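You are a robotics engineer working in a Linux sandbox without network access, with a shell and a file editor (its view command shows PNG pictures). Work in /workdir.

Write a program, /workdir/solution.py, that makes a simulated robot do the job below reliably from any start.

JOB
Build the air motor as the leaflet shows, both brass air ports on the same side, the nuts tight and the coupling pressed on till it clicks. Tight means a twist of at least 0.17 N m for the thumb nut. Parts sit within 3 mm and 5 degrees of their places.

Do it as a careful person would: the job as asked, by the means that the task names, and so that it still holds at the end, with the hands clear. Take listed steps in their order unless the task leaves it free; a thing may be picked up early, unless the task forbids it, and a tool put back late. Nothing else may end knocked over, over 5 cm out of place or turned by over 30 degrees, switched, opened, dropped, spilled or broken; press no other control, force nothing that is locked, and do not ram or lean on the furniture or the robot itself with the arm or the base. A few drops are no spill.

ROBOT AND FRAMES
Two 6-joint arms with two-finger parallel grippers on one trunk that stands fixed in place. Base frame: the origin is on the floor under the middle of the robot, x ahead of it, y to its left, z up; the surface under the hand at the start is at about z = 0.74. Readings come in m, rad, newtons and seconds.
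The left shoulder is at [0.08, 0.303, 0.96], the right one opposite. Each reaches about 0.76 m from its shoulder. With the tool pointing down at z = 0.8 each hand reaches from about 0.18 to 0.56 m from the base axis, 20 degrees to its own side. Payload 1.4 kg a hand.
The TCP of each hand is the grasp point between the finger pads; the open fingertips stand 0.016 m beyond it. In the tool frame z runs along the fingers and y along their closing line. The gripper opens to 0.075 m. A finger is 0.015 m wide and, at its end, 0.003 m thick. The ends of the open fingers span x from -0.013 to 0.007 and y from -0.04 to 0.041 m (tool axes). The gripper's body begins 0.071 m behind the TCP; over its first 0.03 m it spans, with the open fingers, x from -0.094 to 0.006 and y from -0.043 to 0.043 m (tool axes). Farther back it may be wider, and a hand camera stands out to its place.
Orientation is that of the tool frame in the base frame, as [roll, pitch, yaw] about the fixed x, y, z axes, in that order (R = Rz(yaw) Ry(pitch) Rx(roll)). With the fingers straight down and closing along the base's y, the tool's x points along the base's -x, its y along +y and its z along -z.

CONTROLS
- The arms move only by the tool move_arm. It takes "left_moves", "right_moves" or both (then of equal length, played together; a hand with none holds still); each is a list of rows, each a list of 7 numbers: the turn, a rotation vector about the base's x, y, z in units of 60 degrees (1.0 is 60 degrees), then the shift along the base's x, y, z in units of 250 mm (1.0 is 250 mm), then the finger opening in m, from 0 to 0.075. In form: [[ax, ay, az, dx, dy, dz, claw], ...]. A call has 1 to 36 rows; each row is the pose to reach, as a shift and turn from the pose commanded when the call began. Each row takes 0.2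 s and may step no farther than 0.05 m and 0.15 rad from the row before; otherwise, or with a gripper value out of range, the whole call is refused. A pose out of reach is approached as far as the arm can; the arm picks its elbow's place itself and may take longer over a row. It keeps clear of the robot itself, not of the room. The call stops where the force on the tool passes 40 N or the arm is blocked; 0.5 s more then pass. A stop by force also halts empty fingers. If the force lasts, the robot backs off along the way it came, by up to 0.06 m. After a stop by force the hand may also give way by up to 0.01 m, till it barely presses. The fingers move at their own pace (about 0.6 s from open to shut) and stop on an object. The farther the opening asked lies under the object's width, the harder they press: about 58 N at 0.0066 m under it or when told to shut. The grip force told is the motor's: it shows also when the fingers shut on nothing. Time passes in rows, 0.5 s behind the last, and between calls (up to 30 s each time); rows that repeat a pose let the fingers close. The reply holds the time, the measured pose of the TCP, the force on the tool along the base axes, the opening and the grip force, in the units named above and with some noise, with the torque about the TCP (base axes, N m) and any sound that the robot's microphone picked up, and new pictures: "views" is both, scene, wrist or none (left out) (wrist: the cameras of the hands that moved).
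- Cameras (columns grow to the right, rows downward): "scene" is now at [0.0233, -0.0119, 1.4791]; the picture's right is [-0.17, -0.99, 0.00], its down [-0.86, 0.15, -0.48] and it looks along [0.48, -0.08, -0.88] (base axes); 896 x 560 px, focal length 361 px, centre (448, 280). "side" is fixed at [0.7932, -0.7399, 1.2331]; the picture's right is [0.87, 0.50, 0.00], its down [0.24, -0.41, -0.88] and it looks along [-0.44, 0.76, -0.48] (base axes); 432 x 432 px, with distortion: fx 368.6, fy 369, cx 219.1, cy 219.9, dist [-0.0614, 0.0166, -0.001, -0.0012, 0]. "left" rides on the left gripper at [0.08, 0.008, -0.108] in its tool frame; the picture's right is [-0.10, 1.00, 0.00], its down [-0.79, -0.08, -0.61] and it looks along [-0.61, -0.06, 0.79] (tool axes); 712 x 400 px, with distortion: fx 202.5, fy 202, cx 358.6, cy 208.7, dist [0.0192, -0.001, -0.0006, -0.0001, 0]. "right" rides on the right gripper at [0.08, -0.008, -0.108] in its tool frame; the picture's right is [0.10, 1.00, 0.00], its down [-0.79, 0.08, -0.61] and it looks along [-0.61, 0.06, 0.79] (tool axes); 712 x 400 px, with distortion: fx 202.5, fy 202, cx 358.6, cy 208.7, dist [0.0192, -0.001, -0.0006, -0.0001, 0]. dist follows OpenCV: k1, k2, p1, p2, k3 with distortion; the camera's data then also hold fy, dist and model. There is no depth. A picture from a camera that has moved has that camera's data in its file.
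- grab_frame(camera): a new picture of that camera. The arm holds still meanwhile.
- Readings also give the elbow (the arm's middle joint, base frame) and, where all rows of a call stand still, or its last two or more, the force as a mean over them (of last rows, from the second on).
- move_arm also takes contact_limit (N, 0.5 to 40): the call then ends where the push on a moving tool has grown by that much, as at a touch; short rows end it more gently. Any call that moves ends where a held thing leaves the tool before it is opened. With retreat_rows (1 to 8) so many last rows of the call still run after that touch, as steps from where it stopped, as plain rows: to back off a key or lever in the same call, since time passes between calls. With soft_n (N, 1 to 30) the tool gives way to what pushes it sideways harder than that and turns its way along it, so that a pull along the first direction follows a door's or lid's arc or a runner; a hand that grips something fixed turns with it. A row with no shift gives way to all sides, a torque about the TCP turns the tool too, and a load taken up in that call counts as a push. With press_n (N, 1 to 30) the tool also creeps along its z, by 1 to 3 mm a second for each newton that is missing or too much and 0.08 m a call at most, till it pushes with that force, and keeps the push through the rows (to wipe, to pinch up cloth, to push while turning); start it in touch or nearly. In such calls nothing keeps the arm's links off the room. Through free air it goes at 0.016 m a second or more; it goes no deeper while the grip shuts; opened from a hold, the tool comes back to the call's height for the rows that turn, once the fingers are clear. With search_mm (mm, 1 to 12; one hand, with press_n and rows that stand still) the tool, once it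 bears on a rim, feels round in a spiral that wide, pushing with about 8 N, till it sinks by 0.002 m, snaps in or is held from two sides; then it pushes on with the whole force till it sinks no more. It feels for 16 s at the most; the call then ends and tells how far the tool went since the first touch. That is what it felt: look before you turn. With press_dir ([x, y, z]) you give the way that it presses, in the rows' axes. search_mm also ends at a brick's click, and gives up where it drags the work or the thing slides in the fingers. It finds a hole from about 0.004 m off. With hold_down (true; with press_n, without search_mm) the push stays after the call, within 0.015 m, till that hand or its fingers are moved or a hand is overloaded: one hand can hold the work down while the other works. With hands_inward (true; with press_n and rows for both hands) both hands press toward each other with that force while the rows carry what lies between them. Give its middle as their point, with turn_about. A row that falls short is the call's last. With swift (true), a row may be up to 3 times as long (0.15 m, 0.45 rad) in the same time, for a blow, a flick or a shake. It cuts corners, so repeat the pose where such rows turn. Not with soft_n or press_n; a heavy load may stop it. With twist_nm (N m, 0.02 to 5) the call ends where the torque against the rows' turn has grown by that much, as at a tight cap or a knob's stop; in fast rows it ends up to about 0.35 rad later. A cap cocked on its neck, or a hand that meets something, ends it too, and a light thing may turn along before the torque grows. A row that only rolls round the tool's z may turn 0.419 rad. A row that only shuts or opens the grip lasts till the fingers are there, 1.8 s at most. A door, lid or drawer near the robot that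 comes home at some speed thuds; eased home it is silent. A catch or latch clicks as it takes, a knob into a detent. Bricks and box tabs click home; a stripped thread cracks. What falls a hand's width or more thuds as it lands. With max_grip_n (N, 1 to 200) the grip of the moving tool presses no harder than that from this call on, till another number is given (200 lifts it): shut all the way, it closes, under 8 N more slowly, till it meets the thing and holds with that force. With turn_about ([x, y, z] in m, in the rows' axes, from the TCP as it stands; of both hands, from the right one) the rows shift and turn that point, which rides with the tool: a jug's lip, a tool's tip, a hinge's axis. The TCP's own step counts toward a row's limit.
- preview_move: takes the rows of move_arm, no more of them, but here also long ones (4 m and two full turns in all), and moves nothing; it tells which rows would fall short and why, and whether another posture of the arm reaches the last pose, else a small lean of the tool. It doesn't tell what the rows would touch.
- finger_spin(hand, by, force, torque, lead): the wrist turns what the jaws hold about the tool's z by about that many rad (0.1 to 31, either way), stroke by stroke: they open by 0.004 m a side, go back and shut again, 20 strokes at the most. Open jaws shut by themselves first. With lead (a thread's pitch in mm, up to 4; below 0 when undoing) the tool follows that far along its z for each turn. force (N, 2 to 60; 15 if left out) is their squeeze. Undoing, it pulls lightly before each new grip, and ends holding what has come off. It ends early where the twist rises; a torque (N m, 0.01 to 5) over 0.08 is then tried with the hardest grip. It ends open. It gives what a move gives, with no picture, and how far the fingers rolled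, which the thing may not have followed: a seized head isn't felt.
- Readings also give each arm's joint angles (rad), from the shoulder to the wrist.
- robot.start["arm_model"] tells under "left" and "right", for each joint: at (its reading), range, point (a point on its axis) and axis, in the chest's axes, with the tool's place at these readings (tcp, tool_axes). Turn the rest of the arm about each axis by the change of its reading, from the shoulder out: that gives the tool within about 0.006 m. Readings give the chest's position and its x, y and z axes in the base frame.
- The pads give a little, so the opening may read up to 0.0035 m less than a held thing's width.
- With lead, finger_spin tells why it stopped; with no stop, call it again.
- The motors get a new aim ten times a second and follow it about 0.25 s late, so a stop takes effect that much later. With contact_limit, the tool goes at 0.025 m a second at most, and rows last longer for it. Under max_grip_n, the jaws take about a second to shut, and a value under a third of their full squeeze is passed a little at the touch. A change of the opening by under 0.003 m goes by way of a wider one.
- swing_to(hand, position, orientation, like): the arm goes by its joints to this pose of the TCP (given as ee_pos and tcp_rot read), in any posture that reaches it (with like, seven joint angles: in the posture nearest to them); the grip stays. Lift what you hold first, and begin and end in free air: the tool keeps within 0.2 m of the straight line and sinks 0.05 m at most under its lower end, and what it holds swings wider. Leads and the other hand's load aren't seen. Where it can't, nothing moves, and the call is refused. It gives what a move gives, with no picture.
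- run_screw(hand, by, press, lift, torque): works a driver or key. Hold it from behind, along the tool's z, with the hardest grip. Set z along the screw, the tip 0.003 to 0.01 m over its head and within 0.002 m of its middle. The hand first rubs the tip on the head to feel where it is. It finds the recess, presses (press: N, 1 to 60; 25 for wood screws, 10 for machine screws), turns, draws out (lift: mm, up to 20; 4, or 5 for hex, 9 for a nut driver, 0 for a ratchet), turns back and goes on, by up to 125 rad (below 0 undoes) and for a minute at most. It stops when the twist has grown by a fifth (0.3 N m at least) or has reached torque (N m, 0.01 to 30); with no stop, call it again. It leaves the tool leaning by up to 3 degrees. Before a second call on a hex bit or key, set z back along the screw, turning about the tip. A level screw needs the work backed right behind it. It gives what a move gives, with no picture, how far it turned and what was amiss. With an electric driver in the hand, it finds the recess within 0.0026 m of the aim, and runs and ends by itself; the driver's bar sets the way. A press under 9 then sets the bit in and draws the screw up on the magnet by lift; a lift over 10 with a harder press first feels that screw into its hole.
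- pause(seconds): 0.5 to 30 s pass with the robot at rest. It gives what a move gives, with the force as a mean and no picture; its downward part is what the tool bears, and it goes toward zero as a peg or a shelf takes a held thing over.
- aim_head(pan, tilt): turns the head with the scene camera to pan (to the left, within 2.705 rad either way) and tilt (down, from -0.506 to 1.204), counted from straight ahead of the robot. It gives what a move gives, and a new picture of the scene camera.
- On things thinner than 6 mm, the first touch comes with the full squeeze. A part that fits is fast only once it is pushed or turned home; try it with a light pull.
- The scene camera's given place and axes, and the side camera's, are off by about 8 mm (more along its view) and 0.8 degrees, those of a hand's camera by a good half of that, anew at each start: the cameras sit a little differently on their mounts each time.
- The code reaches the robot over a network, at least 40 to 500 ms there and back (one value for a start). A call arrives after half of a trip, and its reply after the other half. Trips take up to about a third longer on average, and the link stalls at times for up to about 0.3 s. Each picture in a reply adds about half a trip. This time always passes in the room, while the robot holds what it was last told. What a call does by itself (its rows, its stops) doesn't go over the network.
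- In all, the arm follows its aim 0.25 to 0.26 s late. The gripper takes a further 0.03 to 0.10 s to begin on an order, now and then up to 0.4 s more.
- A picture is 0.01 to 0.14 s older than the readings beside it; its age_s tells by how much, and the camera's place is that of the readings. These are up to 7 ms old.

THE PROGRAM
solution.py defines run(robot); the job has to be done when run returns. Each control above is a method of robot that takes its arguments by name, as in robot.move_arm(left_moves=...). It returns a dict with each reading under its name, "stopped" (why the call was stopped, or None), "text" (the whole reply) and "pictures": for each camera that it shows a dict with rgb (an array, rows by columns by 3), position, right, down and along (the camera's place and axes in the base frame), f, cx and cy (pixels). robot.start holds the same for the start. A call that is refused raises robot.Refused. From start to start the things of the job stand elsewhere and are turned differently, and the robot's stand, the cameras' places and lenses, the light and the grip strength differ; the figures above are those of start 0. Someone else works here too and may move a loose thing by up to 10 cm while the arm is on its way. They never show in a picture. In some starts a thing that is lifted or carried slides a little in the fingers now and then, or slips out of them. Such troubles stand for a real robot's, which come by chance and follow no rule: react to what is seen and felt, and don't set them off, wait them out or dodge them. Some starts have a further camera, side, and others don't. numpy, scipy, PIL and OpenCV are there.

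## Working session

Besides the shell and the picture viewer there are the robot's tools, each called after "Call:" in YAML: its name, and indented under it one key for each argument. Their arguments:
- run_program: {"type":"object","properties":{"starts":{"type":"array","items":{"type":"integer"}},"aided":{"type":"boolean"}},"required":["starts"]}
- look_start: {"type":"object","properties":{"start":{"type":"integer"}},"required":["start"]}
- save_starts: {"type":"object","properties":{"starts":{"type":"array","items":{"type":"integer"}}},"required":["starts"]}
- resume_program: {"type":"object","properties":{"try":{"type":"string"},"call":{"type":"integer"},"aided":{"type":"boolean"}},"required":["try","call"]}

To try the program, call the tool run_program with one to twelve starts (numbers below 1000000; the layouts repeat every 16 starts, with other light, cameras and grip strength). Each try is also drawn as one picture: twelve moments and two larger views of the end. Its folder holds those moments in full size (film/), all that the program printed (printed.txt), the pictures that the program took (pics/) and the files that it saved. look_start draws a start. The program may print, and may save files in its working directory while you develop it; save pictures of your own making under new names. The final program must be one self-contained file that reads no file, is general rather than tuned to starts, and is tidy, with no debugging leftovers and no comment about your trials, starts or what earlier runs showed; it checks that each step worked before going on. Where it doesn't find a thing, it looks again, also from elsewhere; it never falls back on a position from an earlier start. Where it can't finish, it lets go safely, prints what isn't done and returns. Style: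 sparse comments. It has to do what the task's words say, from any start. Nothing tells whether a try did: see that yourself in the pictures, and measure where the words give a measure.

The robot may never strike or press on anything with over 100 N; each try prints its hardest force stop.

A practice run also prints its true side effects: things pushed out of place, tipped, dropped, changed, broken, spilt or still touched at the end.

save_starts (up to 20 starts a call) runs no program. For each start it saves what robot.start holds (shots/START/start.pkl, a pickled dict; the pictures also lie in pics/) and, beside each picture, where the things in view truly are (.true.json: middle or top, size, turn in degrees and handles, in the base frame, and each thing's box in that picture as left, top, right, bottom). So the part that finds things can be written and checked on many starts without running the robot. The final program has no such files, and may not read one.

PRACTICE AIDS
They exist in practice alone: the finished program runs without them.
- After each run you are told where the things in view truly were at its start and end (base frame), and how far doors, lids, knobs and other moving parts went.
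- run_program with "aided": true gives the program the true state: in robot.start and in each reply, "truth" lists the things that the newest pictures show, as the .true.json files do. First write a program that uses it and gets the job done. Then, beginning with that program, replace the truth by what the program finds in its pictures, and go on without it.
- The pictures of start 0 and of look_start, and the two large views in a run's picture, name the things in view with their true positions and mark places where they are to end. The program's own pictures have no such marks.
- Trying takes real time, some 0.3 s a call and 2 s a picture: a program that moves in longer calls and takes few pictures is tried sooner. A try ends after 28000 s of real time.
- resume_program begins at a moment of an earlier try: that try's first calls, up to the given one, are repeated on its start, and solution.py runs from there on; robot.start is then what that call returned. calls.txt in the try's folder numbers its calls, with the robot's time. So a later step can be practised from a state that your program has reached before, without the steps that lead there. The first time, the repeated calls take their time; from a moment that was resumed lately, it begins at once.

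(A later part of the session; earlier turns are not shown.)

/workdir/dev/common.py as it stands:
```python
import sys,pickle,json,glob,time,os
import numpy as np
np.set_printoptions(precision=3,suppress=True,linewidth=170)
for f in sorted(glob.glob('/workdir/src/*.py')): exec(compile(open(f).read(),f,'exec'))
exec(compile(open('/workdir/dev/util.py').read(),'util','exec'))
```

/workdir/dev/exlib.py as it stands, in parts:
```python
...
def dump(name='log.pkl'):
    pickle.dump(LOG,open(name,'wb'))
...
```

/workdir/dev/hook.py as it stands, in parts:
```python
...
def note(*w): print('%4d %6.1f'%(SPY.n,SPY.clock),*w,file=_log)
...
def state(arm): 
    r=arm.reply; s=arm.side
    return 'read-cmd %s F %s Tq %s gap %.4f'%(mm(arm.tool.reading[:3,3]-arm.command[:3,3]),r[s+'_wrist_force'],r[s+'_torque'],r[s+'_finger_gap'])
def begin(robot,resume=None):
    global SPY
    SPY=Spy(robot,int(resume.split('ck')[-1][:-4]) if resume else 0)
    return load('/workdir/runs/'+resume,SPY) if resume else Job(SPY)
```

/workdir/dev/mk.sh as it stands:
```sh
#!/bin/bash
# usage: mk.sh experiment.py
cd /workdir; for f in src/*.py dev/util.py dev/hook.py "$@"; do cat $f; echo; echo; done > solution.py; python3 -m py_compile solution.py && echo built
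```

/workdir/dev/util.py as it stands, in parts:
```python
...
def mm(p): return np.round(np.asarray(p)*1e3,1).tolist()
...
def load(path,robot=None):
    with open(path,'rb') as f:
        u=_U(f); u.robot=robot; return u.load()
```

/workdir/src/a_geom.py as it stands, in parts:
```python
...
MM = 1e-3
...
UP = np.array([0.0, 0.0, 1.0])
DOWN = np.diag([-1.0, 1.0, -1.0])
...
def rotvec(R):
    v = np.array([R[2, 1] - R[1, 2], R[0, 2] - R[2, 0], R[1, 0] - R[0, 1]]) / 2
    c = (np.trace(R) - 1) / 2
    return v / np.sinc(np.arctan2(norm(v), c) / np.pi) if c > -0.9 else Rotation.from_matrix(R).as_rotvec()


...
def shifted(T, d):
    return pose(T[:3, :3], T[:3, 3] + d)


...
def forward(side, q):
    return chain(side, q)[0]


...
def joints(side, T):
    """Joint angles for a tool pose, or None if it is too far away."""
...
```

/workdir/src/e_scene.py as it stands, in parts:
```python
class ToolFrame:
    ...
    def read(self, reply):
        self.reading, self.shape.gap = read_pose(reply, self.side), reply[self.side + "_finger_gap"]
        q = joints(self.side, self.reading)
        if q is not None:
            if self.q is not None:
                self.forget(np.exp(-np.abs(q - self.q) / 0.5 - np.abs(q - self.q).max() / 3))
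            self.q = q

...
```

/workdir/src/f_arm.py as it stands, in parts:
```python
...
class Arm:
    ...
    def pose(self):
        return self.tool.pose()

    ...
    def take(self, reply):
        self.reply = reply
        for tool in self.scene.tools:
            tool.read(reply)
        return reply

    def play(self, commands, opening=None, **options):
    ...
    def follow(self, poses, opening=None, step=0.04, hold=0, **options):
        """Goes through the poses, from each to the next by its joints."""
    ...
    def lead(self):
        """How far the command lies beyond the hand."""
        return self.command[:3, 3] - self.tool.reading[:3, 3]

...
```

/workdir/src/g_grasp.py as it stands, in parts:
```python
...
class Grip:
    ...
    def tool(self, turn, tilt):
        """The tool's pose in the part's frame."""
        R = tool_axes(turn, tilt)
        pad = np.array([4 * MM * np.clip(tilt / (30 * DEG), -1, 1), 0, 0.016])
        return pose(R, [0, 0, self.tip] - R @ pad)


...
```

View /workdir/start0/pics/000_scene.png

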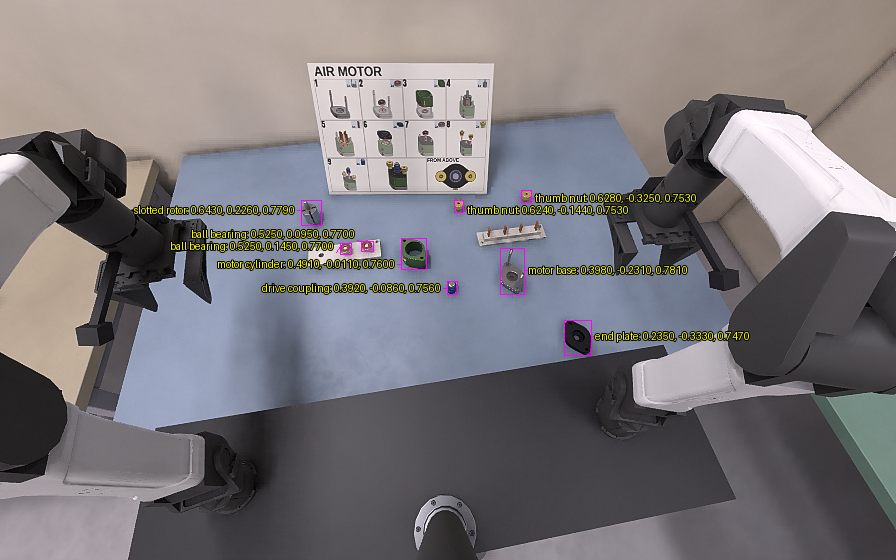

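```bash
cd /workdir && cat > dev/fr0.py <<'E'
exec(open('/workdir/dev/common.py').read())
def moves(run):
    out=[]
    with open(glob.glob('/workdir/runs/%s*/moves.pkl'%run)[0],'rb') as f:
        while True:
            try: out.append(pickle.load(f))
            except EOFError: return out
if __name__=='__main__':
  M=moves('007'); prev=None
  for m in M:
    qc=joints(m['side'],m['cmd']); qr=joints(m['side'],m['read'])
    if prev is not None: print(m['n'],m['side'][0],'lag',np.round((qc-qr)*1e3,1),'moved',np.round((qr-prev[1])*1e3,1),'dcmd',np.round((qc-prev[0])*1e3,1),m['F'])
    prev=qc,qr
E
python3 dev/fr0.py | head -90
```

```text
24 l lag [ 3.2 -1.6  3.8 -4.7  1.5 -6. ] moved [  263.3  1156.  -1230.7   161.1    19.1 -1640.9] dcmd [  269.   1163.7 -1238.2   162.8    17.8 -1649.4] [-9.5, 4.1, -0.2]
26 l lag [-2.8 -2.2 13.9 -9.8  3.3  0.3] moved [  -3.7   13.4   93.2 -115.1    5.7   -1.6] dcmd [  -9.7   12.8  103.3 -120.2    7.5    4.7] [1.2, -0.7, 1.6]
28 l lag [ -1.5  -3.6  20.  -17.5   5.1   0.3] moved [ -1.3  19.8  15.2 -33.2  -1.2  -0.6] dcmd [  0.   18.4  21.2 -40.9   0.5  -0.6] [0.7, 0.7, 2.1]
29 l lag [ -1.6  -5.   20.5 -16.5   5.    0.5] moved [  0.4   0.1  14.3 -14.5   0.   -0.4] dcmd [  0.3  -1.3  14.9 -13.5  -0.   -0.3] [1.1, -0.7, 0.8]
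31 l lag [-0.6 -0.9 11.6 -7.5  2.2 -0.3] moved [-1.  -4.1  8.9 -9.1  2.9  0.8] dcmd [0. 0. 0. 0. 0. 0.] [2.7, 0.0, 1.4]
32 l lag [ -2.3 -15.4   4.9  -3.5   0.9  -0.2] moved [  2.2 -12.4 -51.6  78.   -0.9   0.3] dcmd [  0.5 -26.8 -58.3  82.   -2.2   0.4] [-0.6, 0.1, -2.7]
34 l lag [-1.1 -7.9  4.9  1.3  2.   3. ] moved [-633.9 -170.4  160.1    3.3   -7.1  631.2] dcmd [-632.7 -163.   160.     8.1   -6.   634.4] [7.3, -9.6, 0.3]
36 l lag [-0.2  1.3  7.8 -4.7  1.6 -1.6] moved [   1.5   47.3  102.8 -163.4    1.5    0.3] dcmd [   2.4   56.5  105.7 -169.4    1.1   -4.2] [4.8, -7.9, -1.7]
38 l lag [ 1.2  2.9  8.3 -6.5  1.4 -2.2] moved [  2.   12.9  17.  -30.8  -0.3  -1. ] dcmd [  3.4  14.4  17.4 -32.6  -0.5  -1.6] [-0.7, 0.6, 1.2]
40 l lag [-0.1  5.9  0.4  0.3  1.   0. ] moved [  2.5   6.9  14.9 -22.8  -0.3  -2.5] dcmd [  1.2  10.    7.  -16.   -0.7  -0.2] [3.9, -7.8, -1.6]
41 l lag [ 1.6  2.6  0.6 -0.2 -0.4 -1.7] moved [-1.4  0.3 12.5 -9.   1.4  1.4] dcmd [ 0.3 -3.1 12.6 -9.4  0.  -0.3] [1.0, -1.0, -0.1]
42 l lag [ 2.3  0.7 -3.4  2.2  0.5 -2.4] moved [ 0.4  0.1 -4.6  8.  -0.8 -0.4] dcmd [ 1.2 -1.8 -8.6 10.4  0.  -1.2] [-0.2, 0.5, -0.2]
43 l lag [ 2.2  5.4 -6.6  6.1  0.3 -2.3] moved [ 0.5  1.6 -9.5  2.5  0.1 -0.6] dcmd [  0.4   6.2 -12.7   6.5   0.   -0.4] [-2.2, 2.0, -0.8]
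44 l lag [ 0.9 -0.8  3.8 -1.6  1.2 -1. ] moved [ 0.2  0.5  5.6 -2.5 -0.8 -0.1] dcmd [ -1.2  -5.7  16.  -10.2  -0.    1.2] [1.3, -1.0, 0.4]
45 l lag [ 1.3  0.   1.4  0.1  1.2 -1.4] moved [ 0.1 -0.4  0.7 -0.3  0.  -0.1] dcmd [ 0.6  0.4 -1.7  1.3  0.  -0.6] [1.1, -0.7, -0.9]
46 l lag [ 1.8  0.8 -1.   1.7  1.2 -1.9] moved [0. 0. 0. 0. 0. 0.] dcmd [ 0.4  0.8 -2.4  1.6  0.  -0.4] [-0.3, -2.2, 0.5]
48 l lag [ 1.2  9.   3.3 -7.4  0.3 -1.3] moved [  0.6   4.9   3.7 -12.2   0.8  -0.6] dcmd [  0.   13.2   8.1 -21.3   0.    0. ] [-1.1, 1.1, 2.2]
50 l lag [ 4.1 -6.2 -4.6  3.9 -3.5 -4.2] moved [  0.7  -2.5 -13.4  26.5  -5.6  -0.6] dcmd [  3.6 -17.8 -21.3  37.8  -9.5  -3.5] [-1.6, 0.8, -1.4]
52 l lag [ 2.4 -6.9 11.5 -5.7 -0.4 -1.3] moved [  0.9   0.1   5.6 -18.6  -2.6  -2. ] dcmd [ -0.8  -0.6  21.7 -28.2   0.5   0.9] [6.0, -7.7, -2.1]
53 l lag [  2.9 -14.2  13.9  -6.9  -0.7  -3.9] moved [ 1.6  0.1  6.1  0.1  0.2 -0.6] dcmd [ 2.1 -7.3  8.5 -1.1 -0.  -3.2] [1.7, -3.3, -0.8]
54 l lag [ 1.6 -7.3  2.9 -2.  -0.3 -2.7] moved [ 0.2 -2.5 -8.3  9.9 -0.3 -0.2] dcmd [ -1.    4.4 -19.3  14.9   0.    1. ] [1.8, -2.2, -1.5]
55 l lag [ 1.6 -6.8  5.  -2.7  0.4 -2.6] moved [ 0.5  0.8 -2.4 -0.3 -0.7 -0.5] dcmd [ 0.4  1.3 -0.3 -1.   0.  -0.4] [-1.1, 0.2, -1.3]
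56 l lag [ 2.3 -7.3  8.7 -3.3 -0.8 -3.3] moved [-0.4 -1.2  2.3 -3.7  1.2  0.4] dcmd [ 0.2 -1.7  6.  -4.3  0.  -0.2] [0.8, -2.4, -0.2]
57 l lag [  2.1 -10.7   8.   -3.7  -0.3  -3.1] moved [-0.4 -1.4 12.3 -6.5 -0.5  0.4] dcmd [-0.6 -4.7 11.6 -6.8  0.   0.6] [0.8, -2.1, -0.5]
58 l lag [ 1.6 -8.3  6.1 -4.2 -0.3 -2.7] moved [  0.6   2.4 -14.   11.5   0.   -0.6] dcmd [  0.1   4.9 -15.9  11.    0.   -0.1] [-0.9, 0.7, 0.2]
60 l lag [ 1.5  2.6  7.2 -8.9  0.3 -2.5] moved [  0.1   2.1   7.6 -16.9  -0.6  -0.2] dcmd [  0.   12.9   8.7 -21.6   0.    0. ] [-1.8, 2.0, 1.5]
62 l lag [ -2.2 -14.5   7.2  -2.2   5.9   3.2] moved [ -2.3 -20.3  30.1 -11.5   4.7   1.3] dcmd [ -6.1 -37.4  30.1  -4.9  10.3   6.9] [4.7, -7.8, -2.2]
64 l lag [-1.9 -5.4  5.9 -2.3  1.7  1.9] moved [ -3.6  -5.5  14.6 -23.5   7.4   3.5] dcmd [ -3.3   3.6  13.3 -23.6   3.2   2.2] [2.7, -2.3, -0.9]
65 l lag [-1.8 -9.4  5.9  1.7  1.7  1.8] moved [-1.3 -1.1  1.4 -0.2  0.   1.3] dcmd [-1.3 -5.1  1.3  3.8  0.   1.2] [1.8, -2.1, -1.2]
66 l lag [-0.4 -8.5  4.   2.8  1.7  0.4] moved [-1.4 -4.8  2.1  2.8  0.   1.4] dcmd [ 0.1 -4.   0.2  3.9 -0.  -0. ] [0.9, -1.9, -1.9]
67 l lag [-0.6 -4.8 -2.1  3.3  1.  -0.4] moved [ 2.  -2.3  3.1  1.1  0.7 -1. ] dcmd [ 1.8  1.5 -3.1  1.6 -0.  -1.8] [-0.8, 1.1, -3.0]
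68 l lag [-4.2 -2.8  1.6 -2.1  3.2  1.2] moved [  2.9   3.2 -12.3   8.8  -2.2  -0.8] dcmd [-0.8  5.2 -8.5  3.4  0.   0.8] [-6.5, 7.9, 0.8]
69 l lag [-1.6  1.9  5.1 -5.3  0.9  1.6] moved [-5.4 -1.   1.4 -5.4  2.4  2.3] dcmd [-2.7  3.7  4.9 -8.6  0.1  2.7] [-0.5, -1.0, 0.3]
70 l lag [-0.7  0.1  5.3 -4.2  2.8  1.7] moved [  0.7  -0.8  12.6 -11.1  -1.9  -1.7] dcmd [  1.6  -2.6  12.7 -10.   -0.   -1.6] [-2.0, 3.6, 0.3]
72 l lag [ -1.8   8.9   9.6 -12.8   2.3   0.8] moved [  1.1   4.9   3.4 -12.8   0.5   0.9] dcmd [  0.   13.6   7.7 -21.4   0.    0. ] [-0.1, -1.3, 1.6]
74 l lag [-0.3 -4.3  0.8 -0.2 -3.1  0.2] moved [ -0.5   0.4 -26.7  43.8  -1.1   0.6] dcmd [  1.  -12.7 -35.5  56.3  -6.4   0. ] [-2.6, 3.2, -0.3]
76 l lag [-0.2 -2.  10.9 -8.3 -1.2  0.3] moved [ 0.8  9.4 -8.9 -0.7 -5.4 -0.8] dcmd [ 0.9 11.6  1.1 -8.8 -3.5 -0.8] [0.3, 0.7, 1.6]
77 l lag [ 1.2 -4.7 14.3 -9.  -1.2  0.8] moved [-2.  -1.3  7.1 -5.8 -0.   0. ] dcmd [-0.6 -3.9 10.6 -6.5  0.   0.6] [5.3, -5.4, -0.9]
78 l lag [-0.6 -8.1 15.9 -9.8 -0.   0.6] moved [ 3.2  0.5  2.4 -0.3 -1.2 -1.1] dcmd [ 1.3 -2.9  4.  -1.1 -0.  -1.3] [0.0, -1.8, -0.7]
79 l lag [-1.6 -4.9  3.8 -2.8 -0.7  1.6] moved [-1.9  0.2  0.1  1.7  0.7  1.9] dcmd [ -2.9   3.4 -12.1   8.7   0.    2.9] [-1.4, 1.8, 0.8]
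80 l lag [-0.7 -1.2  1.1  0.6 -1.2  0.7] moved [ 0.5 -0.6 -8.1  4.2  0.5 -0.6] dcmd [  1.5   3.1 -10.8   7.6  -0.   -1.5] [-2.9, 3.6, 0.7]
81 l lag [ 0.2 -6.6 10.7 -6.1  0.   0.8] moved [-1.2  2.   0.6 -0.1 -1.2  0.2] dcmd [-0.3 -3.3 10.2 -6.9  0.   0.3] [-4.0, 4.8, 0.7]
82 l lag [-1.5 -8.4 10.9 -6.4 -0.7  1.5] moved [ 2.9 -0.4  3.6 -1.4  0.7 -1.9] dcmd [ 1.2 -2.2  3.9 -1.6 -0.  -1.2] [1.9, -2.8, -0.2]
84 l lag [  0.    3.7  11.4 -11.7  -0.2   0. ] moved [ -1.5   1.2   7.7 -16.1  -0.5   1.5] dcmd [  0.   13.3   8.1 -21.5   0.    0. ] [0.5, -0.3, 0.9]
86 l lag [-0.  -9.3 -0.  -1.  -3.1 -1.9] moved [  3.2  -2.7 -10.3  19.8  -3.9  -1.1] dcmd [  3.1 -15.8 -21.7  30.5  -6.8  -3. ] [-6.4, 7.2, -0.5]
88 l lag [ 1.1  2.1  3.2 -3.3 -0.2 -1.1] moved [-0.2  0.3  1.  -9.3  1.3  0.1] dcmd [  1.   11.8   4.2 -11.6   4.2   0.9] [-0.4, 0.1, 0.4]
89 l lag [ 1.5  0.3  8.7 -7.  -0.2 -1.5] moved [ 0.6  0.1  0.6 -0.7 -0.  -0.6] dcmd [ 1.  -1.7  6.1 -4.4 -0.  -1.1] [-0.8, -1.1, 0.4]
90 l lag [ 1.3 -0.7  2.8 -2.5  0.9 -1.4] moved [ 0.6 -0.7 11.4 -8.2 -1.2 -0.6] dcmd [ 0.4 -1.8  5.5 -3.7 -0.  -0.4] [0.2, -0.8, 1.0]
91 l lag [ 0.5 -0.7  4.  -1.3 -0.2 -0.5] moved [  0.1   3.6 -18.   11.8   1.2  -0.1] dcmd [ -0.8   3.7 -16.7  12.9   0.    0.8] [-3.2, 2.8, 1.3]
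92 l lag [ 1.7 -4.3 10.6 -4.3 -0.2 -1.7] moved [-1.5 -1.1  5.4 -4.3  0.   1.5] dcmd [-0.3 -4.7 12.  -7.3  0.   0.3] [0.4, -1.0, 0.3]
93 l lag [ 1.2 -7.1  8.  -4.2 -0.1 -1.3] moved [ 1.8 -0.7  9.1 -3.  -0.1 -1.7] dcmd [ 1.3 -3.6  6.5 -2.9 -0.  -1.3] [0.8, -1.0, -0.4]
94 l lag [ 0.4 -2.5  1.8 -0.8  0.6 -0.4] moved [ -0.6   1.  -12.1   9.2  -0.7   0.6] dcmd [ -1.5   5.7 -18.3  12.5   0.    1.5] [-2.9, 2.8, -0.5]
96 l lag [  0.4   7.    8.3 -10.5   0.8  -0.4] moved [ -0.    3.8   1.8 -11.8  -0.2   0. ] dcmd [  0.   13.2   8.2 -21.5   0.    0. ] [-0.3, -0.9, 1.4]
98 l lag [ 2.5 -9.4  3.5 -0.9  0.2 -2.5] moved [ 2.9 -4.4 -5.9 18.5 -2.2 -2.9] dcmd [  5.1 -20.8 -10.7  28.1  -2.8  -5. ] [5.1, -9.5, -2.2]
100 l lag [ 1.7  0.3  3.8 -5.3  1.2 -3.7] moved [ 1.   0.2  1.3 -7.9 -0.2  1. ] dcmd [  0.2   9.9   1.6 -12.3   0.8  -0.2] [-2.0, 1.5, 0.5]
101 l lag [ 2.7  1.8  1.4 -2.5  1.9 -0.7] moved [ 1.5 -1.2  1.9 -2.7 -0.7 -3.5] dcmd [ 2.5  0.4 -0.4  0.1  0.  -0.5] [-0.7, 0.7, 0.5]
102 l lag [ 3.6  0.7  3.4 -3.4  1.9 -1.6] moved [ 0.   0.2  0.1 -0.3  0.   0. ] dcmd [ 0.9 -0.9  2.1 -1.1 -0.  -0.9] [-0.9, 0.1, -0.4]
103 l lag [ 4.2 -0.3  5.3 -4.2  1.9 -2.2] moved [ 0.3 -0.1  0.2 -0.1 -0.  -0.3] dcmd [ 0.9 -1.1  2.  -0.9 -0.  -0.9] [-1.6, 0.1, 0.5]
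104 l lag [ 3.4 -2.   4.8 -4.6  3.1 -1.4] moved [ 1.4  0.7  2.4 -0.5 -1.2 -1.4] dcmd [ 0.6 -1.   1.9 -0.9 -0.  -0.6] [0.0, -0.9, -0.2]
105 l lag [ 2.6  0.3 -1.  -2.9  2.4  1.4] moved [ -1.8   5.  -11.7   8.6   0.7  -0.2] dcmd [ -2.6   7.2 -17.5  10.3   0.    2.6] [-3.9, 5.7, 0.2]
106 l lag [ 2.7 -2.4  4.5 -5.7  2.4 -0.7] moved [ 0.8  0.8 -2.7  2.  -0.   1.2] dcmd [ 1.  -1.9  2.7 -0.7 -0.  -1. ] [-0.2, 0.4, 0.1]
108 l lag [  2.6   7.8   7.2 -13.9   4.2  -0.6] moved [  0.1   3.    5.6 -13.2  -1.8  -0.1] dcmd [  0.   13.2   8.3 -21.5   0.    0. ] [-1.9, 2.2, 2.1]
110 l lag [ -1.  -11.7  -0.3   1.3   7.8   2.8] moved [ -3.  -20.2  34.   -3.8   4.8   1. ] dcmd [ -6.5 -39.8  26.6  11.4   8.5   4.3] [3.3, -4.2, -1.0]
112 l lag [-1.5 -5.4  3.  -5.   3.6 -0.5] moved [ -2.6  -2.8   9.5 -15.3   6.3   4.5] dcmd [ -3.2   3.5  12.7 -21.7   2.1   1.3] [2.7, -3.0, -0.6]
113 l lag [-2.4 -6.  -5.2  1.6  3.9  2.3] moved [ 0.8  1.8 -4.9  5.2 -0.2 -0.8] dcmd [  0.    1.2 -13.   11.9   0.1   2. ] [-1.6, 1.8, -1.0]
114 l lag [-2.2 -2.3 -5.   5.3  3.5  2.2] moved [ -1.   -1.9 -12.1   6.4   0.4   1. ] dcmd [ -0.9   1.8 -11.9  10.1   0.    0.9] [-0.9, 1.4, -0.8]
115 l lag [-0.7 -8.1  7.7 -3.3  2.8  0.7] moved [ -0.1   1.5  13.7 -13.2   0.7   0.1] dcmd [  1.3  -4.4  26.4 -21.9  -0.   -1.3] [2.0, -1.9, 0.0]
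116 l lag [-1.9 -8.1  0.7  3.   4.7  1.9] moved [ 1.1 -4.2  4.6  0.2 -1.9 -1.1] dcmd [-0.  -4.2 -2.3  6.6  0.   0.1] [1.0, -2.7, -1.5]
117 l lag [-1.4 -8.2 -0.   3.2  3.4  1.4] moved [-1.   0.6 -7.3  7.3  1.3  1. ] dcmd [-0.5  0.6 -8.   7.5  0.   0.5] [-0.1, 0.8, -0.7]
119 l lag [-1.   5.1 -1.1  2.4  4.4  1. ] moved [ -0.4  -0.1   9.7 -21.   -1.    0.4] dcmd [  0.   13.2   8.6 -21.8   0.    0. ] [-1.3, 3.2, -0.4]
121 l lag [ -3.1 -12.1   2.    4.6   5.7   2.9] moved [-3.7 -3.3 -0.9  7.1  4.3  3.6] dcmd [ -5.8 -20.5   2.2   9.3   5.6   5.5] [4.8, -7.4, -2.1]
123 l lag [ -3.1 -12.2  12.3  -8.2   5.    2.8] moved [ -2.6   2.    7.3 -15.1   7.5   2.5] dcmd [ -2.6   2.   17.6 -28.    6.8   2.4] [4.1, -4.7, 0.1]
124 l lag [-4.2 -9.5  5.2  0.7  4.5  4. ] moved [-0.2 -7.9  2.7  0.8  0.5  0.2] dcmd [-1.3 -5.3 -4.4  9.7  0.1  1.4] [2.0, -1.3, 0.1]
125 l lag [-4.2 -6.7  0.2  2.9  4.5  4. ] moved [-1.2 -5.   6.7 -1.6  0.   1.2] dcmd [-1.2 -2.2  1.7  0.6  0.   1.3] [4.9, -5.7, -1.8]
126 l lag [-2.5 -3.1 -3.9  3.5  4.5  2.4] moved [-0.1  1.6 -5.3  3.6  0.   0.1] dcmd [ 1.6  5.2 -9.4  4.2 -0.1 -1.6] [-0.1, 0.9, -0.3]
128 l lag [-1.7  4.3  4.  -3.3  4.3  1.6] moved [ -0.7   5.9   0.6 -15.    0.1   0.8] dcmd [  0.   13.3   8.5 -21.8   0.    0. ] [-0.5, 0.2, 0.2]
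130 l lag [-2.5  2.2  4.  -2.5  5.   2.3] moved [ 0.8  2.1 -0.  -0.8 -0.6 -0.7] dcmd [0. 0. 0. 0. 0. 0.] [-1.8, 1.7, 0.7]
131 l lag [-0.5 -9.1 -1.   0.4  0.7 -1.5] moved [  0.8 -23.1 -22.   55.   -0.7   1.2] dcmd [  2.8 -34.5 -27.   57.9  -5.   -2.6] [0.0, 0.2, -0.5]
```

```bash
cd /workdir && cat > dev/t4.py <<'E'
def run(robot):
    job=begin(robot); arm=job.left; s='left'
    rec=[]
    def go(q,hold=0):
        r=arm.play([forward(s,q)]*(1+hold)); rec.append((q.copy(),np.array(r['left_joint angles']),joints(s,arm.tool.reading),np.array(r['left_elbow']),arm.tool.reading,r['left_wrist_force']))
    arm.follow([pose(DOWN,[0.34,0.1,0.9])]); q=joints(s,arm.command)
    for d,n in((2,8),(-2,16),(2,12),(-6,4),(6,4),(-20,2),(20,2)):
        for i in range(n): q=q+d*1e-3; go(q)
    for i in range(3): go(q,3)
    rng=np.random.default_rng(0)
    for i in range(12):
        sg=rng.choice([-1,1],6)
        go(q-0.02*sg); go(q)
    pickle.dump(rec,open('rec.pkl','wb'))
    note('pre',state(arm))
    r=arm.robot.preview_move(left_moves=[[0,0,0,0,0,0,0.075]]); note(r['text'],list(r))
    r=arm.robot.preview_move(left_moves=[[0,0,0,3,0,0,0.075]]); note(r['text'])
    T=shifted(arm.command,[0.003,0.0,0.002])
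    r=arm.take(arm.robot.swing_to(hand=s,position=T[:3,3].tolist(),orientation=Rotation.from_matrix(T[:3,:3]).as_euler('xyz').tolist())); note(r['text']); arm.command=T; note('swing',state(arm))
    for d in(0,0.01,-0.01,0.01,-0.01):
        arm.play([shifted(arm.command,UP*d)]); note(d,state(arm))
E
dev/mk.sh dev/t4.py
```

```text
built
```

Call:
run_program:
  starts: [12,1,2]

```text
start 12: the program ran to its end; ended at 77 s after 84 calls; force stops 0; side effects: none; picture: runs/009_start12/film.png
truly, at the start (base frame, m): motor base middle [0.499, 0.009, 0.781], turned -44.0 degrees; motor cylinder middle [0.289, 0.104, 0.76], turned 127.0 degrees; slotted rotor middle [0.39, 0.257, 0.779], turned -169.0 degrees; end plate middle [0.421, -0.207, 0.747], turned -56.0 degrees; ball bearing middle [0.525, 0.195, 0.77], turned -90.0 degrees; ball bearing middle [0.525, 0.146, 0.77], turned -91.0 degrees; fibre vane middle [0.52, -0.15, 0.765], turned 0.0 degrees; fibre vane middle [0.52, -0.19, 0.765], turned 0.0 degrees; fibre vane middle [0.52, -0.23, 0.765], turned 0.0 degrees; fibre vane middle [0.52, -0.27, 0.765], turned 0.0 degrees; thumb nut middle [0.587, -0.023, 0.753], turned 18.0 degrees; thumb nut middle [0.584, -0.184, 0.753], turned -39.0 degrees; drive coupling middle [0.397, 0.091, 0.756], turned 20.0 degrees
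truly, at the end (base frame, m): motor base middle [0.499, 0.009, 0.781], turned -44.0 degrees; motor cylinder middle [0.289, 0.104, 0.76], turned 127.0 degrees; slotted rotor middle [0.39, 0.257, 0.779], turned -169.0 degrees; end plate middle [0.421, -0.207, 0.747], turned -56.0 degrees; ball bearing middle [0.525, 0.195, 0.77], turned -90.0 degrees; ball bearing middle [0.525, 0.146, 0.77], turned -91.0 degrees; fibre vane middle [0.52, -0.15, 0.765], turned 0.0 degrees; fibre vane middle [0.52, -0.19, 0.765], turned 0.0 degrees; fibre vane middle [0.52, -0.23, 0.765], turned 0.0 degrees; fibre vane middle [0.52, -0.27, 0.765], turned 0.0 degrees; thumb nut middle [0.587, -0.023, 0.753], turned 18.0 degrees; thumb nut middle [0.584, -0.184, 0.753], turned -39.0 degrees; drive coupling middle [0.397, 0.091, 0.756], turned 20.0 degrees; leaflet middle [0.768, 0.068, 0.873], turned -81.0 degrees

start 1: the program ran to its end; ended at 67 s after 84 calls; force stops 0; side effects: none; picture: runs/009_start1/film.png
truly, at the start (base frame, m): motor base middle [0.563, 0.148, 0.781], turned -137.0 degrees; motor cylinder middle [0.368, 0.055, 0.76], turned -166.0 degrees; slotted rotor middle [0.362, 0.214, 0.779], turned 114.0 degrees; end plate middle [0.439, -0.362, 0.747], turned 23.0 degrees; ball bearing middle [0.522, 0.313, 0.765], turned -82.0 degrees; ball bearing middle [0.525, 0.245, 0.77], turned -90.0 degrees; fibre vane middle [0.52, -0.05, 0.765], turned 0.0 degrees; fibre vane middle [0.52, -0.09, 0.765], turned 0.0 degrees; fibre vane middle [0.52, -0.13, 0.765], turned 0.0 degrees; fibre vane middle [0.52, -0.17, 0.765], turned 0.0 degrees; thumb nut middle [0.53, 0.041, 0.753], turned -114.0 degrees; thumb nut middle [0.41, -0.084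, 0.753], turned -117.0 degrees; drive coupling middle [0.631, 0.292, 0.756], turned 84.0 degrees
truly, at the end (base frame, m): motor base middle [0.563, 0.148, 0.781], turned -137.0 degrees; motor cylinder middle [0.368, 0.055, 0.76], turned -166.0 degrees; slotted rotor middle [0.362, 0.214, 0.779], turned 114.0 degrees; end plate middle [0.439, -0.362, 0.747], turned 23.0 degrees; ball bearing middle [0.522, 0.313, 0.765], turned -82.0 degrees; ball bearing middle [0.525, 0.245, 0.77], turned -90.0 degrees; fibre vane middle [0.52, -0.05, 0.765], turned 0.0 degrees; fibre vane middle [0.52, -0.09, 0.765], turned 0.0 degrees; fibre vane middle [0.52, -0.13, 0.765], turned 0.0 degrees; fibre vane middle [0.52, -0.17, 0.765], turned 0.0 degrees; thumb nut middle [0.53, 0.041, 0.753], turned -114.0 degrees; thumb nut middle [0.41, -0.084, 0.753], turned -117.0 degrees; drive coupling middle [0.631, 0.292, 0.756], turned 84.0 degrees; leaflet middle [0.756, 0.014, 0.873], turned -99.0 degrees

start 2: the program ran to its end; ended at 67 s after 84 calls; force stops 0; side effects: none; picture: runs/009_start2/film.png
truly, at the start (base frame, m): motor base middle [0.485, 0.132, 0.781], turned -140.0 degrees; motor cylinder middle [0.543, 0.45, 0.76], turned -132.0 degrees; slotted rotor middle [0.581, 0.177, 0.779], turned -74.0 degrees; end plate middle [0.333, 0.025, 0.747], turned -19.0 degrees; ball bearing middle [0.525, 0.295, 0.77], turned -90.0 degrees; ball bearing middle [0.525, 0.245, 0.77], turned -90.0 degrees; fibre vane middle [0.52, -0.05, 0.765], turned 0.0 degrees; fibre vane middle [0.52, -0.09, 0.765], turned 0.0 degrees; fibre vane middle [0.52, -0.13, 0.765], turned 0.0 degrees; fibre vane middle [0.52, -0.17, 0.765], turned 0.0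 degrees; thumb nut middle [0.632, 0.02, 0.753], turned 140.0 degrees; thumb nut middle [0.351, -0.122, 0.753], turned 20.0 degrees; drive coupling middle [0.607, 0.295, 0.756], turned -59.0 degrees
truly, at the end (base frame, m): motor base middle [0.485, 0.132, 0.781], turned -140.0 degrees; motor cylinder middle [0.543, 0.45, 0.76], turned -132.0 degrees; slotted rotor middle [0.581, 0.177, 0.779], turned -74.0 degrees; end plate middle [0.333, 0.025, 0.747], turned -19.0 degrees; ball bearing middle [0.525, 0.295, 0.77], turned -90.0 degrees; ball bearing middle [0.525, 0.245, 0.77], turned -90.0 degrees; fibre vane middle [0.52, -0.05, 0.765], turned 0.0 degrees; fibre vane middle [0.52, -0.09, 0.765], turned 0.0 degrees; fibre vane middle [0.52, -0.13, 0.765], turned 0.0 degrees; fibre vane middle [0.52, -0.17, 0.765], turned 0.0 degrees; thumb nut middle [0.632, 0.02, 0.753], turned 140.0 degrees; thumb nut middle [0.351, -0.122, 0.753], turned 20.0 degrees; drive coupling middle [0.607, 0.295, 0.756], turned -59.0 degrees; leaflet middle [0.774, 0.084, 0.873], turned -92.0 degrees
```

```bash
cd /workdir; ls -la --time-style=full-iso runs/*/rec.pkl runs/*/dev.log solution.py
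```

```text
-rw-r--r-- 1 agent agent  8873 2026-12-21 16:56:30.294643774 +0000 runs/005_start12/dev.log
-rw-r--r-- 1 agent agent  1101 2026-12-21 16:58:17.254648892 +0000 runs/006_start12/dev.log
-rw-r--r-- 1 agent agent  7867 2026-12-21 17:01:23.678657813 +0000 runs/007_start12/dev.log
-rw-r--r-- 1 agent agent  6350 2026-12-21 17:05:07.038668502 +0000 runs/008_start12/dev.log
-rw-r--r-- 1 agent agent  1955 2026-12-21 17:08:15.150677504 +0000 runs/009_start1/dev.log
-rw-r--r-- 1 agent agent 36872 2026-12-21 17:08:12.098677358 +0000 runs/009_start1/rec.pkl
-rw-r--r-- 1 agent agent  1949 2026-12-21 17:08:20.722677771 +0000 runs/009_start12/dev.log
-rw-r--r-- 1 agent agent 36872 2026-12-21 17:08:16.626677575 +0000 runs/009_start12/rec.pkl
-rw-r--r-- 1 agent agent  1952 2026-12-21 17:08:17.678677625 +0000 runs/009_start2/dev.log
-rw-r--r-- 1 agent agent 36872 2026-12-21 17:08:14.190677458 +0000 runs/009_start2/rec.pkl
-rw-r--r-- 1 agent agent 61527 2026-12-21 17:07:22.898675004 +0000 solution.py
```

```bash
cd /workdir && cat runs/009_start1/dev.log; cat > dev/fr1.py <<'E'
exec(open('/workdir/dev/common.py').read())
rec=pickle.load(open('/workdir/runs/009_start%s/rec.pkl'%sys.argv[1],'rb'))
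q0=rec[0][0]; print(q0); off=rec[0][1]-rec[0][2]; print(rec[0][1],rec[0][2])
for qc,qa,qr,el,T,F in rec: print(np.round((qc-q0)*1e3),'read',np.round((qr-q0)*1e3,1),'lag',np.round((qc-qr)*1e3,1),np.round((qa-rec[0][1])*1e3),mm(T[:3,3]-forward('left',qc)[:3,3]))
E
python3 dev/fr1.py 1
```

```text
  76   61.8 pre read-cmd [2.6, -0.1, 1.4] F [2.7, -2.8, 1.5] Tq [0.06, -0.02, 0.05] gap 0.0750
  77   61.8   <preview_move> ['every row is in reach']
  77   61.8 every row is in reach ['stopped', 'text', 'every row is in reach', 'pictures']
  78   61.8   <preview_move> ['left hand would fall short: row 1 (row 1: joint 4 at its end (1 is at the shoulder); short by 0.62 m and 0.0 rad; no clear posture reaches the last pose from here)']
  78   61.8 left hand would fall short: row 1 (row 1: joint 4 at its end (1 is at the shoulder); short by 0.62 m and 0.0 rad; no clear posture reaches the last pose from here)
  79   62.7 clock: 62.7
left_ee_pos: [0.3414, 0.1047, 0.9009]
left_tcp_rot: [3.124, -0.007, -3.126]
left_wrist_force: [-2.2, 0.1, -0.8]
left_torque: [0.04, 0.0, 0.04]
left_finger_gap: 0.075
left_finger_force: 0.0
left_joint angles: [0.543, 0.459, 0.0, 1.576, 1.122, 1.581, 0.559]
left_elbow: [0.1763, 0.2285, 1.1982]
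right_ee_pos: [0.3143, -0.1051, 0.9779]
right_tcp_rot: [-3.138, -0.012, -3.14]
right_wrist_force: [-0.4, -0.6, 0.2]
right_torque: [-0.02, 0.03, -0.01]
right_finger_gap: 0.0749
right_finger_force: 0.1
right_joint angles: [0.578, 0.337, 0.0, 1.44, 1.377, 1.567, 0.576]
right_elbow: [0.1513, -0.2409, 1.2072]
chest position: [-0.0, -0.0001, 0.9601]
chest axes: [[1.0, 0.0, 0.0], [0.0, 1.0, 0.0], [0.0, 0.0, 1.0]]
head pan, tilt: [-0.08, 1.031]
  79   62.7 swing read-cmd [-0.9, -0.0, 0.6] F [-2.2, 0.1, -0.8] Tq [0.04, 0.0, 0.04] gap 0.0750
  80   63.5 0 read-cmd [-0.9, -0.0, 0.5] F [-2.3, 0.7, -0.9] Tq [0.01, -0.01, 0.01] gap 0.0750
  81   64.2 0.01 read-cmd [-1.2, 0.4, -2.1] F [-2.5, 1.3, -3.1] Tq [-0.01, -0.06, 0.01] gap 0.0750
  82   65.0 -0.01 read-cmd [0.9, -0.0, 1.5] F [-5.2, 1.9, -0.7] Tq [0.01, 0.04, 0.05] gap 0.0750
  83   65.8 0.01 read-cmd [-0.0, -0.2, -2.0] F [-2.2, 1.3, -0.8] Tq [0.01, -0.05, 0.01] gap 0.0750
  84   66.6 -0.01 read-cmd [2.1, -0.9, 2.5] F [0.3, -0.5, 1.0] Tq [0.03, -0.01, 0.0] gap 0.0750
[-0.551  0.448  1.587  1.104  0.002  0.555]Traceback (most recent call last):
  File "/workdir/dev/fr1.py", line 3, in <module>
    q0=rec[0][0]; print(q0); off=rec[0][1]-rec[0][2]; print(rec[0][1],rec[0][2])
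                                 ~~~~~~~~~^~~~~~~~~~
ValueError: operands could not be broadcast together with shapes (7,) (6,) 
```

```bash
cd /workdir && cat > dev/fr1.py <<'E'
exec(open('/workdir/dev/common.py').read())
rec=pickle.load(open('/workdir/runs/009_start%s/rec.pkl'%sys.argv[1],'rb'))
q0=rec[0][0]; print(q0); print(rec[0][1],rec[0][2])
f=lambda v:' '.join('%5.1f'%x for x in v)
for qc,qa,qr,el,T,F in rec:
    qa=np.delete(qa,2); qa=qa*[-1,1,1,1,1,1]-[0,0,0,0,np.pi/2,0]
    print('%4d'%np.round((qc-q0)[0]*1e3),'lag',f((qc-qr)*1e3),'|',f((qc-qa)*1e3),'|',f((T[:3,3]-forward('left',qc)[:3,3])*1e3))
E
python3 dev/fr1.py 1
```

```text
[-0.551  0.448  1.587  1.104  0.002  0.555]
[0.546 0.445 0.    1.58  1.108 1.571 0.55 ] [-0.547  0.445  1.579  1.108 -0.001  0.55 ]
   0 lag  -4.3   3.0   7.7  -4.3   2.7   4.7 |  -5.0   3.2   7.1  -4.2   1.4   5.0 |   1.8   0.3   2.8
   2 lag  -3.5   3.9   4.7  -0.9   2.8   5.9 |  -3.0   3.2   4.1  -1.2   3.4   7.0 |   1.7   0.1   2.3
   4 lag  -3.3   3.8  -0.2   0.6   4.6   2.7 |  -2.0   3.2   1.1  -0.2   3.4   2.0 |   0.5   0.2   1.3
   6 lag  -2.0   3.6  -1.7  -1.5   4.4   0.4 |  -2.0   2.2   0.1  -2.2   4.4  -1.0 |  -0.5   0.3   1.0
   8 lag   0.9   5.8  -1.3   2.7   0.1   1.5 |  -0.0   6.2   0.1   1.8   0.4   3.0 |   0.3  -0.5   1.5
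  10 lag   0.7   3.7  -1.6  -0.3   1.1  -0.2 |  -0.0   4.2  -1.9  -0.2   1.4   1.0 |  -0.5  -0.2   0.9
  12 lag   0.2  -0.2   1.8  -5.1   2.0   0.4 |  -0.0   1.2   0.1  -5.2   1.4  -2.0 |  -0.8   0.0   0.6
  14 lag  -0.3   3.1  -1.9   2.2   3.5   0.9 |   1.0   3.2  -0.9   2.8   3.4   2.0 |  -0.1  -0.4   0.6
  12 lag   2.7   2.2  -5.2   0.3   1.6  -2.2 |   2.0   1.2  -2.9  -1.2   1.4  -2.0 |  -1.8  -0.4  -0.3
  10 lag  -1.1  -0.2  -4.3  -0.6  -0.4  -2.4 |  -0.0  -0.8  -2.9  -1.2  -0.6  -4.0 |  -1.0   1.0  -0.9
   8 lag  -0.6  -3.8  -2.9   0.8   0.0   1.1 |  -0.0  -2.8  -3.9   1.8  -0.6   1.0 |  -0.7   0.7  -1.8
   6 lag  -3.8  -3.1   4.3  -5.3  -0.9  -0.8 |  -4.0  -2.8   3.1  -4.2  -1.6  -1.0 |   0.7   1.3   0.1
   4 lag  -2.6  -0.6  -0.1  -2.0  -0.6   1.0 |  -2.0   0.2  -0.9  -2.2  -1.6   0.0 |   0.1   1.1  -0.1
   2 lag  -2.7  -3.8  -0.7  -5.2  -4.2  -2.9 |  -3.0  -1.8  -2.9  -4.2  -3.6  -3.0 |  -0.5   2.1  -1.3
   0 lag  -1.7  -4.4  -2.5  -3.9  -5.8  -2.9 |  -1.0  -3.8  -2.9  -4.2  -5.6  -2.0 |  -0.8   2.2  -1.9
  -2 lag  -1.6  -6.3   2.5  -7.0  -7.9  -2.0 |  -1.0  -5.8   0.1  -5.2  -7.6  -2.0 |  -0.1   2.2  -1.4
  -4 lag  -2.7  -7.4  -0.8   0.2  -1.1   0.3 |  -3.0  -7.8  -1.9  -0.2  -0.6   1.0 |   0.1   1.3  -2.6
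  -6 lag  -4.4  -7.0  -1.8  -0.0  -2.7  -2.0 |  -4.0  -6.8  -1.9  -0.2  -2.6  -1.0 |   0.3   2.0  -2.7
  -8 lag  -0.9  -5.6  -2.3  -3.9  -5.4  -2.5 |  -0.0  -4.8  -1.9  -4.2  -4.6  -1.0 |  -1.0   1.9  -2.3
 -10 lag  -1.0   0.5  -5.9   1.8   2.8   0.7 |  -1.0  -1.8  -3.9   0.8   2.4   0.0 |  -1.1   0.6  -1.1
 -12 lag  -2.0  -4.5   5.8  -9.1  -0.2  -0.3 |  -1.0  -3.8   4.1  -8.2   0.4  -2.0 |  -0.2   1.0   0.0
 -14 lag   1.8  -3.0  -0.1  -0.5  -2.7  -3.0 |   2.0  -1.8  -0.9   0.8  -1.6  -4.0 |  -0.4  -0.1  -1.1
 -16 lag  -0.0  -3.8  -0.1   1.1  -3.0  -5.1 |  -0.0  -2.8  -1.9   1.8  -2.6  -4.0 |   0.3   0.2  -1.4
 -18 lag  -0.7  -0.7  -3.3   2.6  -2.1  -1.3 |  -0.0  -0.8  -3.9   1.8  -2.6  -2.0 |   0.0   0.6  -1.1
 -16 lag   1.8   0.6  -1.7   3.0  -0.9  -0.8 |   2.0   1.2  -1.9   1.8  -2.6  -2.0 |  -0.1  -0.5  -0.3
 -14 lag  -1.2   0.0   1.0   0.3   3.9   2.0 |  -1.0  -0.8   0.1   0.8   5.4   2.0 |   0.2  -0.3   0.3
 -12 lag   1.8   1.1   4.2  -0.4   1.4  -1.9 |   1.0   1.2   2.1   0.8   1.4  -2.0 |   0.5  -1.4   1.3
 -10 lag   3.0   1.7   4.6  -0.7   0.7   0.8 |   3.0   2.2   4.1  -0.2   2.4   0.0 |   0.4  -1.6   1.6
  -8 lag   3.4   4.3   4.2  -0.9   1.5  -0.7 |   3.0   4.2   5.1  -0.2   2.4  -1.0 |   0.2  -1.9   2.4
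  -6 lag   3.7   1.7   3.9   2.6   2.1  -1.0 |   3.0   2.2   3.1   1.8   2.4  -1.0 |   0.6  -2.4   1.4
  -4 lag   0.9   3.2  -2.6   5.5   4.4   0.7 |   2.0   2.2  -1.9   5.8   4.4  -1.0 |   0.0  -1.2   0.4
  -2 lag  -0.2   5.0  -2.4   4.8   4.5   0.9 |  -0.0   3.2  -1.9   3.8   4.4   0.0 |   0.3  -0.9   1.1
   0 lag   0.9   6.4  -5.0   7.6   6.9   2.5 |   1.0   6.2  -4.9   7.8   6.4   2.0 |  -0.2  -1.5   0.9
   2 lag  -0.2   5.0  -2.7   5.3   2.8   1.6 |  -1.0   5.2  -0.9   4.8   1.4   2.0 |   0.5  -0.7   0.9
   4 lag   2.0   4.5  -3.5   4.0   4.1  -2.6 |   3.0   3.2  -3.9   2.8   3.4  -1.0 |  -0.6  -1.4   0.7
   6 lag  -0.3   2.7  -5.4   2.4   4.9   2.7 |  -0.0   2.2  -5.9   2.8   4.4   1.0 |  -1.1  -0.0  -0.2
   0 lag  -0.9  -0.9  -5.7   0.4  -0.4  -3.7 |  -1.0  -0.8  -5.9   0.8  -0.6  -4.0 |  -1.2   1.0  -1.5
  -6 lag   0.2  -3.7  -1.5  -0.4  -1.2  -1.6 |  -0.0  -4.8  -1.9  -2.2  -0.6  -1.0 |  -0.6   0.4  -1.5
 -12 lag  -0.8  -4.2   0.1  -3.7  -0.4  -6.5 |  -1.0  -3.8  -0.9  -2.2   0.4  -7.0 |  -0.7   0.6  -1.3
 -18 lag  -1.7  -4.3  -0.6  -3.5  -0.3  -3.5 |  -2.0  -2.8  -1.9  -3.2  -0.6  -4.0 |  -0.7   1.0  -1.5
 -12 lag   0.3   3.1   3.4  -0.3   1.7  -2.5 |   1.0   3.2   4.1  -1.2   1.4  -3.0 |   0.7  -1.0   1.8
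  -6 lag   4.2   1.5   5.0  -3.7   3.1   0.4 |   3.0   2.2   5.1  -3.2   2.4   1.0 |  -0.6  -2.0   1.8
   0 lag   3.9   5.3  -1.7   1.7   0.9  -3.5 |   4.0   5.2  -0.9   0.8   1.4  -4.0 |  -0.7  -1.5   1.3
   6 lag   2.2   5.4   0.9   1.0   0.2  -1.8 |   3.0   4.2   1.1   1.8  -1.6  -3.0 |   0.3  -1.1   1.9
 -14 lag  -0.2  -9.4   0.3  -6.9  -5.7  -4.1 |  -0.0  -7.8  -0.9  -6.2  -5.6  -4.0 |  -1.2   1.8  -3.0
 -34 lag   3.9  -0.7  -5.6  -0.8  -4.0  -5.1 |   3.0  -0.8  -5.9  -2.2  -4.6  -4.0 |  -2.0   0.2  -1.6
 -14 lag   4.5   5.8   2.5   1.4  -0.2  -3.5 |   4.0   5.2   4.1   0.8  -0.6  -4.0 |   0.2  -2.1   2.4
   6 lag  -2.6   2.0   4.8  -3.5   5.0   3.0 |  -2.0   2.2   5.1  -4.2   4.4   2.0 |   0.7  -0.2   1.9
   6 lag  -2.1   3.7   3.1  -1.8   4.0   2.5 |  -2.0   2.2   5.1  -4.2   4.4   2.0 |   0.7  -0.2   2.0
   6 lag  -2.1   3.6   2.8  -1.5   4.0   2.5 |  -2.0   2.2   5.1  -4.2   4.4   2.0 |   0.7  -0.2   1.9
   6 lag  -2.1   3.6   2.8  -1.5   4.0   2.5 |  -2.0   2.2   5.1  -4.2   4.4   2.0 |   0.7  -0.2   1.9
 -14 lag  -1.6   2.2  -9.6   3.9  -0.1   5.9 |  -3.0   1.2  -9.9   3.8   1.4   7.0 |  -1.1   1.7  -1.4
   6 lag   0.8  11.5  -4.0   2.8  -4.2  -2.4 |   1.0  11.2  -3.9   2.8  -2.6  -3.0 |   0.4   0.2   2.7
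  26 lag  -1.3   4.5  -0.4  -1.4  -2.7  -2.0 |  -1.0   5.2  -0.9  -1.2  -1.6  -2.0 |   0.4   0.7   1.3
   6 lag  -5.6  -8.8  -4.6   0.7   2.0   4.1 |  -6.0  -8.8  -3.9  -0.2   2.4   4.0 |  -0.6   2.4  -3.7
 -14 lag  -1.5   6.7 -19.8  12.4   0.4   0.3 |  -1.0   6.2 -19.9  12.8  -0.6   0.0 |  -1.8   1.7  -2.5
   6 lag   1.1   7.2  -9.0   7.4   1.2   2.3 |   1.0   7.2  -8.9   6.8   0.4   2.0 |  -0.7  -0.1   0.2
 -14 lag  -6.1   5.0 -18.6  11.8   0.8   1.4 |  -6.0   5.2 -16.9  10.8  -0.6   2.0 |  -0.9   2.9  -2.7
   6 lag  -2.5   8.1 -16.2   9.5   3.8   5.0 |  -2.0   9.2 -17.9   9.8   4.4   4.0 |  -1.6   1.5  -1.0
  26 lag  -2.1  -2.3 -16.6  11.7  -3.2   2.5 |  -1.0  -1.8 -16.9  10.8  -1.6   2.0 |  -1.2   2.2  -4.7
   6 lag  -5.1  10.6 -10.8   8.6   1.8   5.5 |  -6.0   9.2  -8.9   8.8   2.4   4.0 |   0.4   1.7   0.9
 -14 lag  -3.5  11.3 -10.1   5.1   2.4  -0.1 |  -3.0  11.2  -9.9   5.8   3.4   0.0 |  -0.4   1.2   1.4
   6 lag   2.4  -5.0  -6.4   4.1  -2.5   5.0 |   3.0  -4.8  -6.9   2.8  -2.6   4.0 |  -1.3   0.6  -3.1
  26 lag   1.4   9.4  -1.5   5.3   1.9   0.3 |  -0.0  10.2  -2.9   5.8   1.4   0.0 |   0.8  -1.4   2.4
   6 lag   0.1  -0.5 -10.9   0.5  -6.1  -2.7 |  -0.0  -1.8 -10.9  -0.2  -6.6  -3.0 |  -2.2   2.4  -2.5
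  26 lag   3.1  10.6  -2.0  -3.1  -2.1  -0.4 |   4.0  10.2  -0.9  -3.2  -1.6   0.0 |  -0.9  -0.3   3.0
   6 lag  -4.3  -2.2 -10.6   4.5   1.7  -1.2 |  -4.0  -1.8 -10.9   4.8   2.4  -1.0 |  -1.2   2.1  -3.0
  26 lag   2.8  -4.4  -0.7  -0.9   2.0  -1.5 |   4.0  -3.8  -0.9  -1.2   1.4  -2.0 |  -1.2  -0.8  -1.5
   6 lag  -1.0  12.1  -7.1   4.3  -2.2  -2.7 |  -0.0  11.2  -5.9   2.8  -2.6  -3.0 |   0.1   0.7   2.2
 -14 lag  -0.1  -0.9  -2.7  -2.3  -5.1  -3.3 |  -0.0  -1.8  -0.9  -3.2  -5.6  -4.0 |  -0.7   1.4  -0.9
   6 lag   5.1  15.7 -13.8   5.3   0.2  -1.7 |   5.0  16.2 -13.9   4.8   0.4  -1.0 |  -2.6  -0.5   2.0
 -14 lag  -7.6  -2.0   3.1  -2.9   0.8   0.9 |  -6.0  -1.8   4.1  -4.2  -0.6   0.0 |   1.5   2.0   0.1
   6 lag  -1.3  -1.1   7.2  -5.0   1.7   1.8 |  -0.0   0.2   6.1  -5.2   2.4   2.0 |   0.9  -0.2   1.4
 -14 lag  -5.6 -11.9  -1.2  -0.5   5.3  -0.7 |  -5.0 -12.8  -0.9  -1.2   5.4   0.0 |  -0.3   1.4  -4.1
   6 lag  -2.1  -2.0   9.7  -2.0  -2.4   2.5 |  -2.0  -2.8  10.1  -2.2  -2.6   2.0 |   2.6  -0.1   1.4
```

```bash
cd /workdir && cat > dev/t4.py <<'E'
def run(robot):
    job=begin(robot); arm=job.left; s='left'
    P0=pose(DOWN,[0.34,0.1,0.92])
    def top():
        arm.follow([P0]); arm.play([shifted(arm.command,-UP*0.008)])
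    def series(name,f,n=10):
        top(); E=[]
        for i in range(n):
            f(); E.append(np.r_[arm.lead()*1e3,rotvec(arm.command[:3,:3]@arm.tool.reading[:3,:3].T)*1e3])
        E=np.array(E); note(name,'mean',E.mean(0).round(1),'sd of change',np.diff(E,axis=0).std(0).round(2)); note('     x',E[:,0].round(1),'y',E[:,1].round(1),'z',E[:,2].round(1))
    k=int(robot.start['left_ee_pos'][0]*1e4)%1
    for d in(0.03,0.2,0.6,2,6):
        series('step %g'%d,lambda:arm.play([shifted(arm.command,-UP*d*MM)]))
    series('2 hold3',lambda:arm.play([shifted(arm.command,-UP*2*MM)]*4))
    series('6 in 6 rows',lambda:arm.play([shifted(arm.command,-UP*i*MM) for i in range(1,7)]))
    series('2 contact',lambda:arm.play([shifted(arm.command,-UP*2*MM)],contact_limit=25))
    series('2 soft',lambda:arm.play([shifted(arm.command,-UP*2*MM)],soft_n=25))
    top()
    for i in range(5):
        a=arm.tool.reading[:3,3]; arm.play([arm.command],press_n=5); note('press',mm(arm.tool.reading[:3,3]-a),state(arm))
        if arm.tool.reading[2,3]<0.82: break
E
dev/mk.sh dev/t4.py
```

```text
built
```

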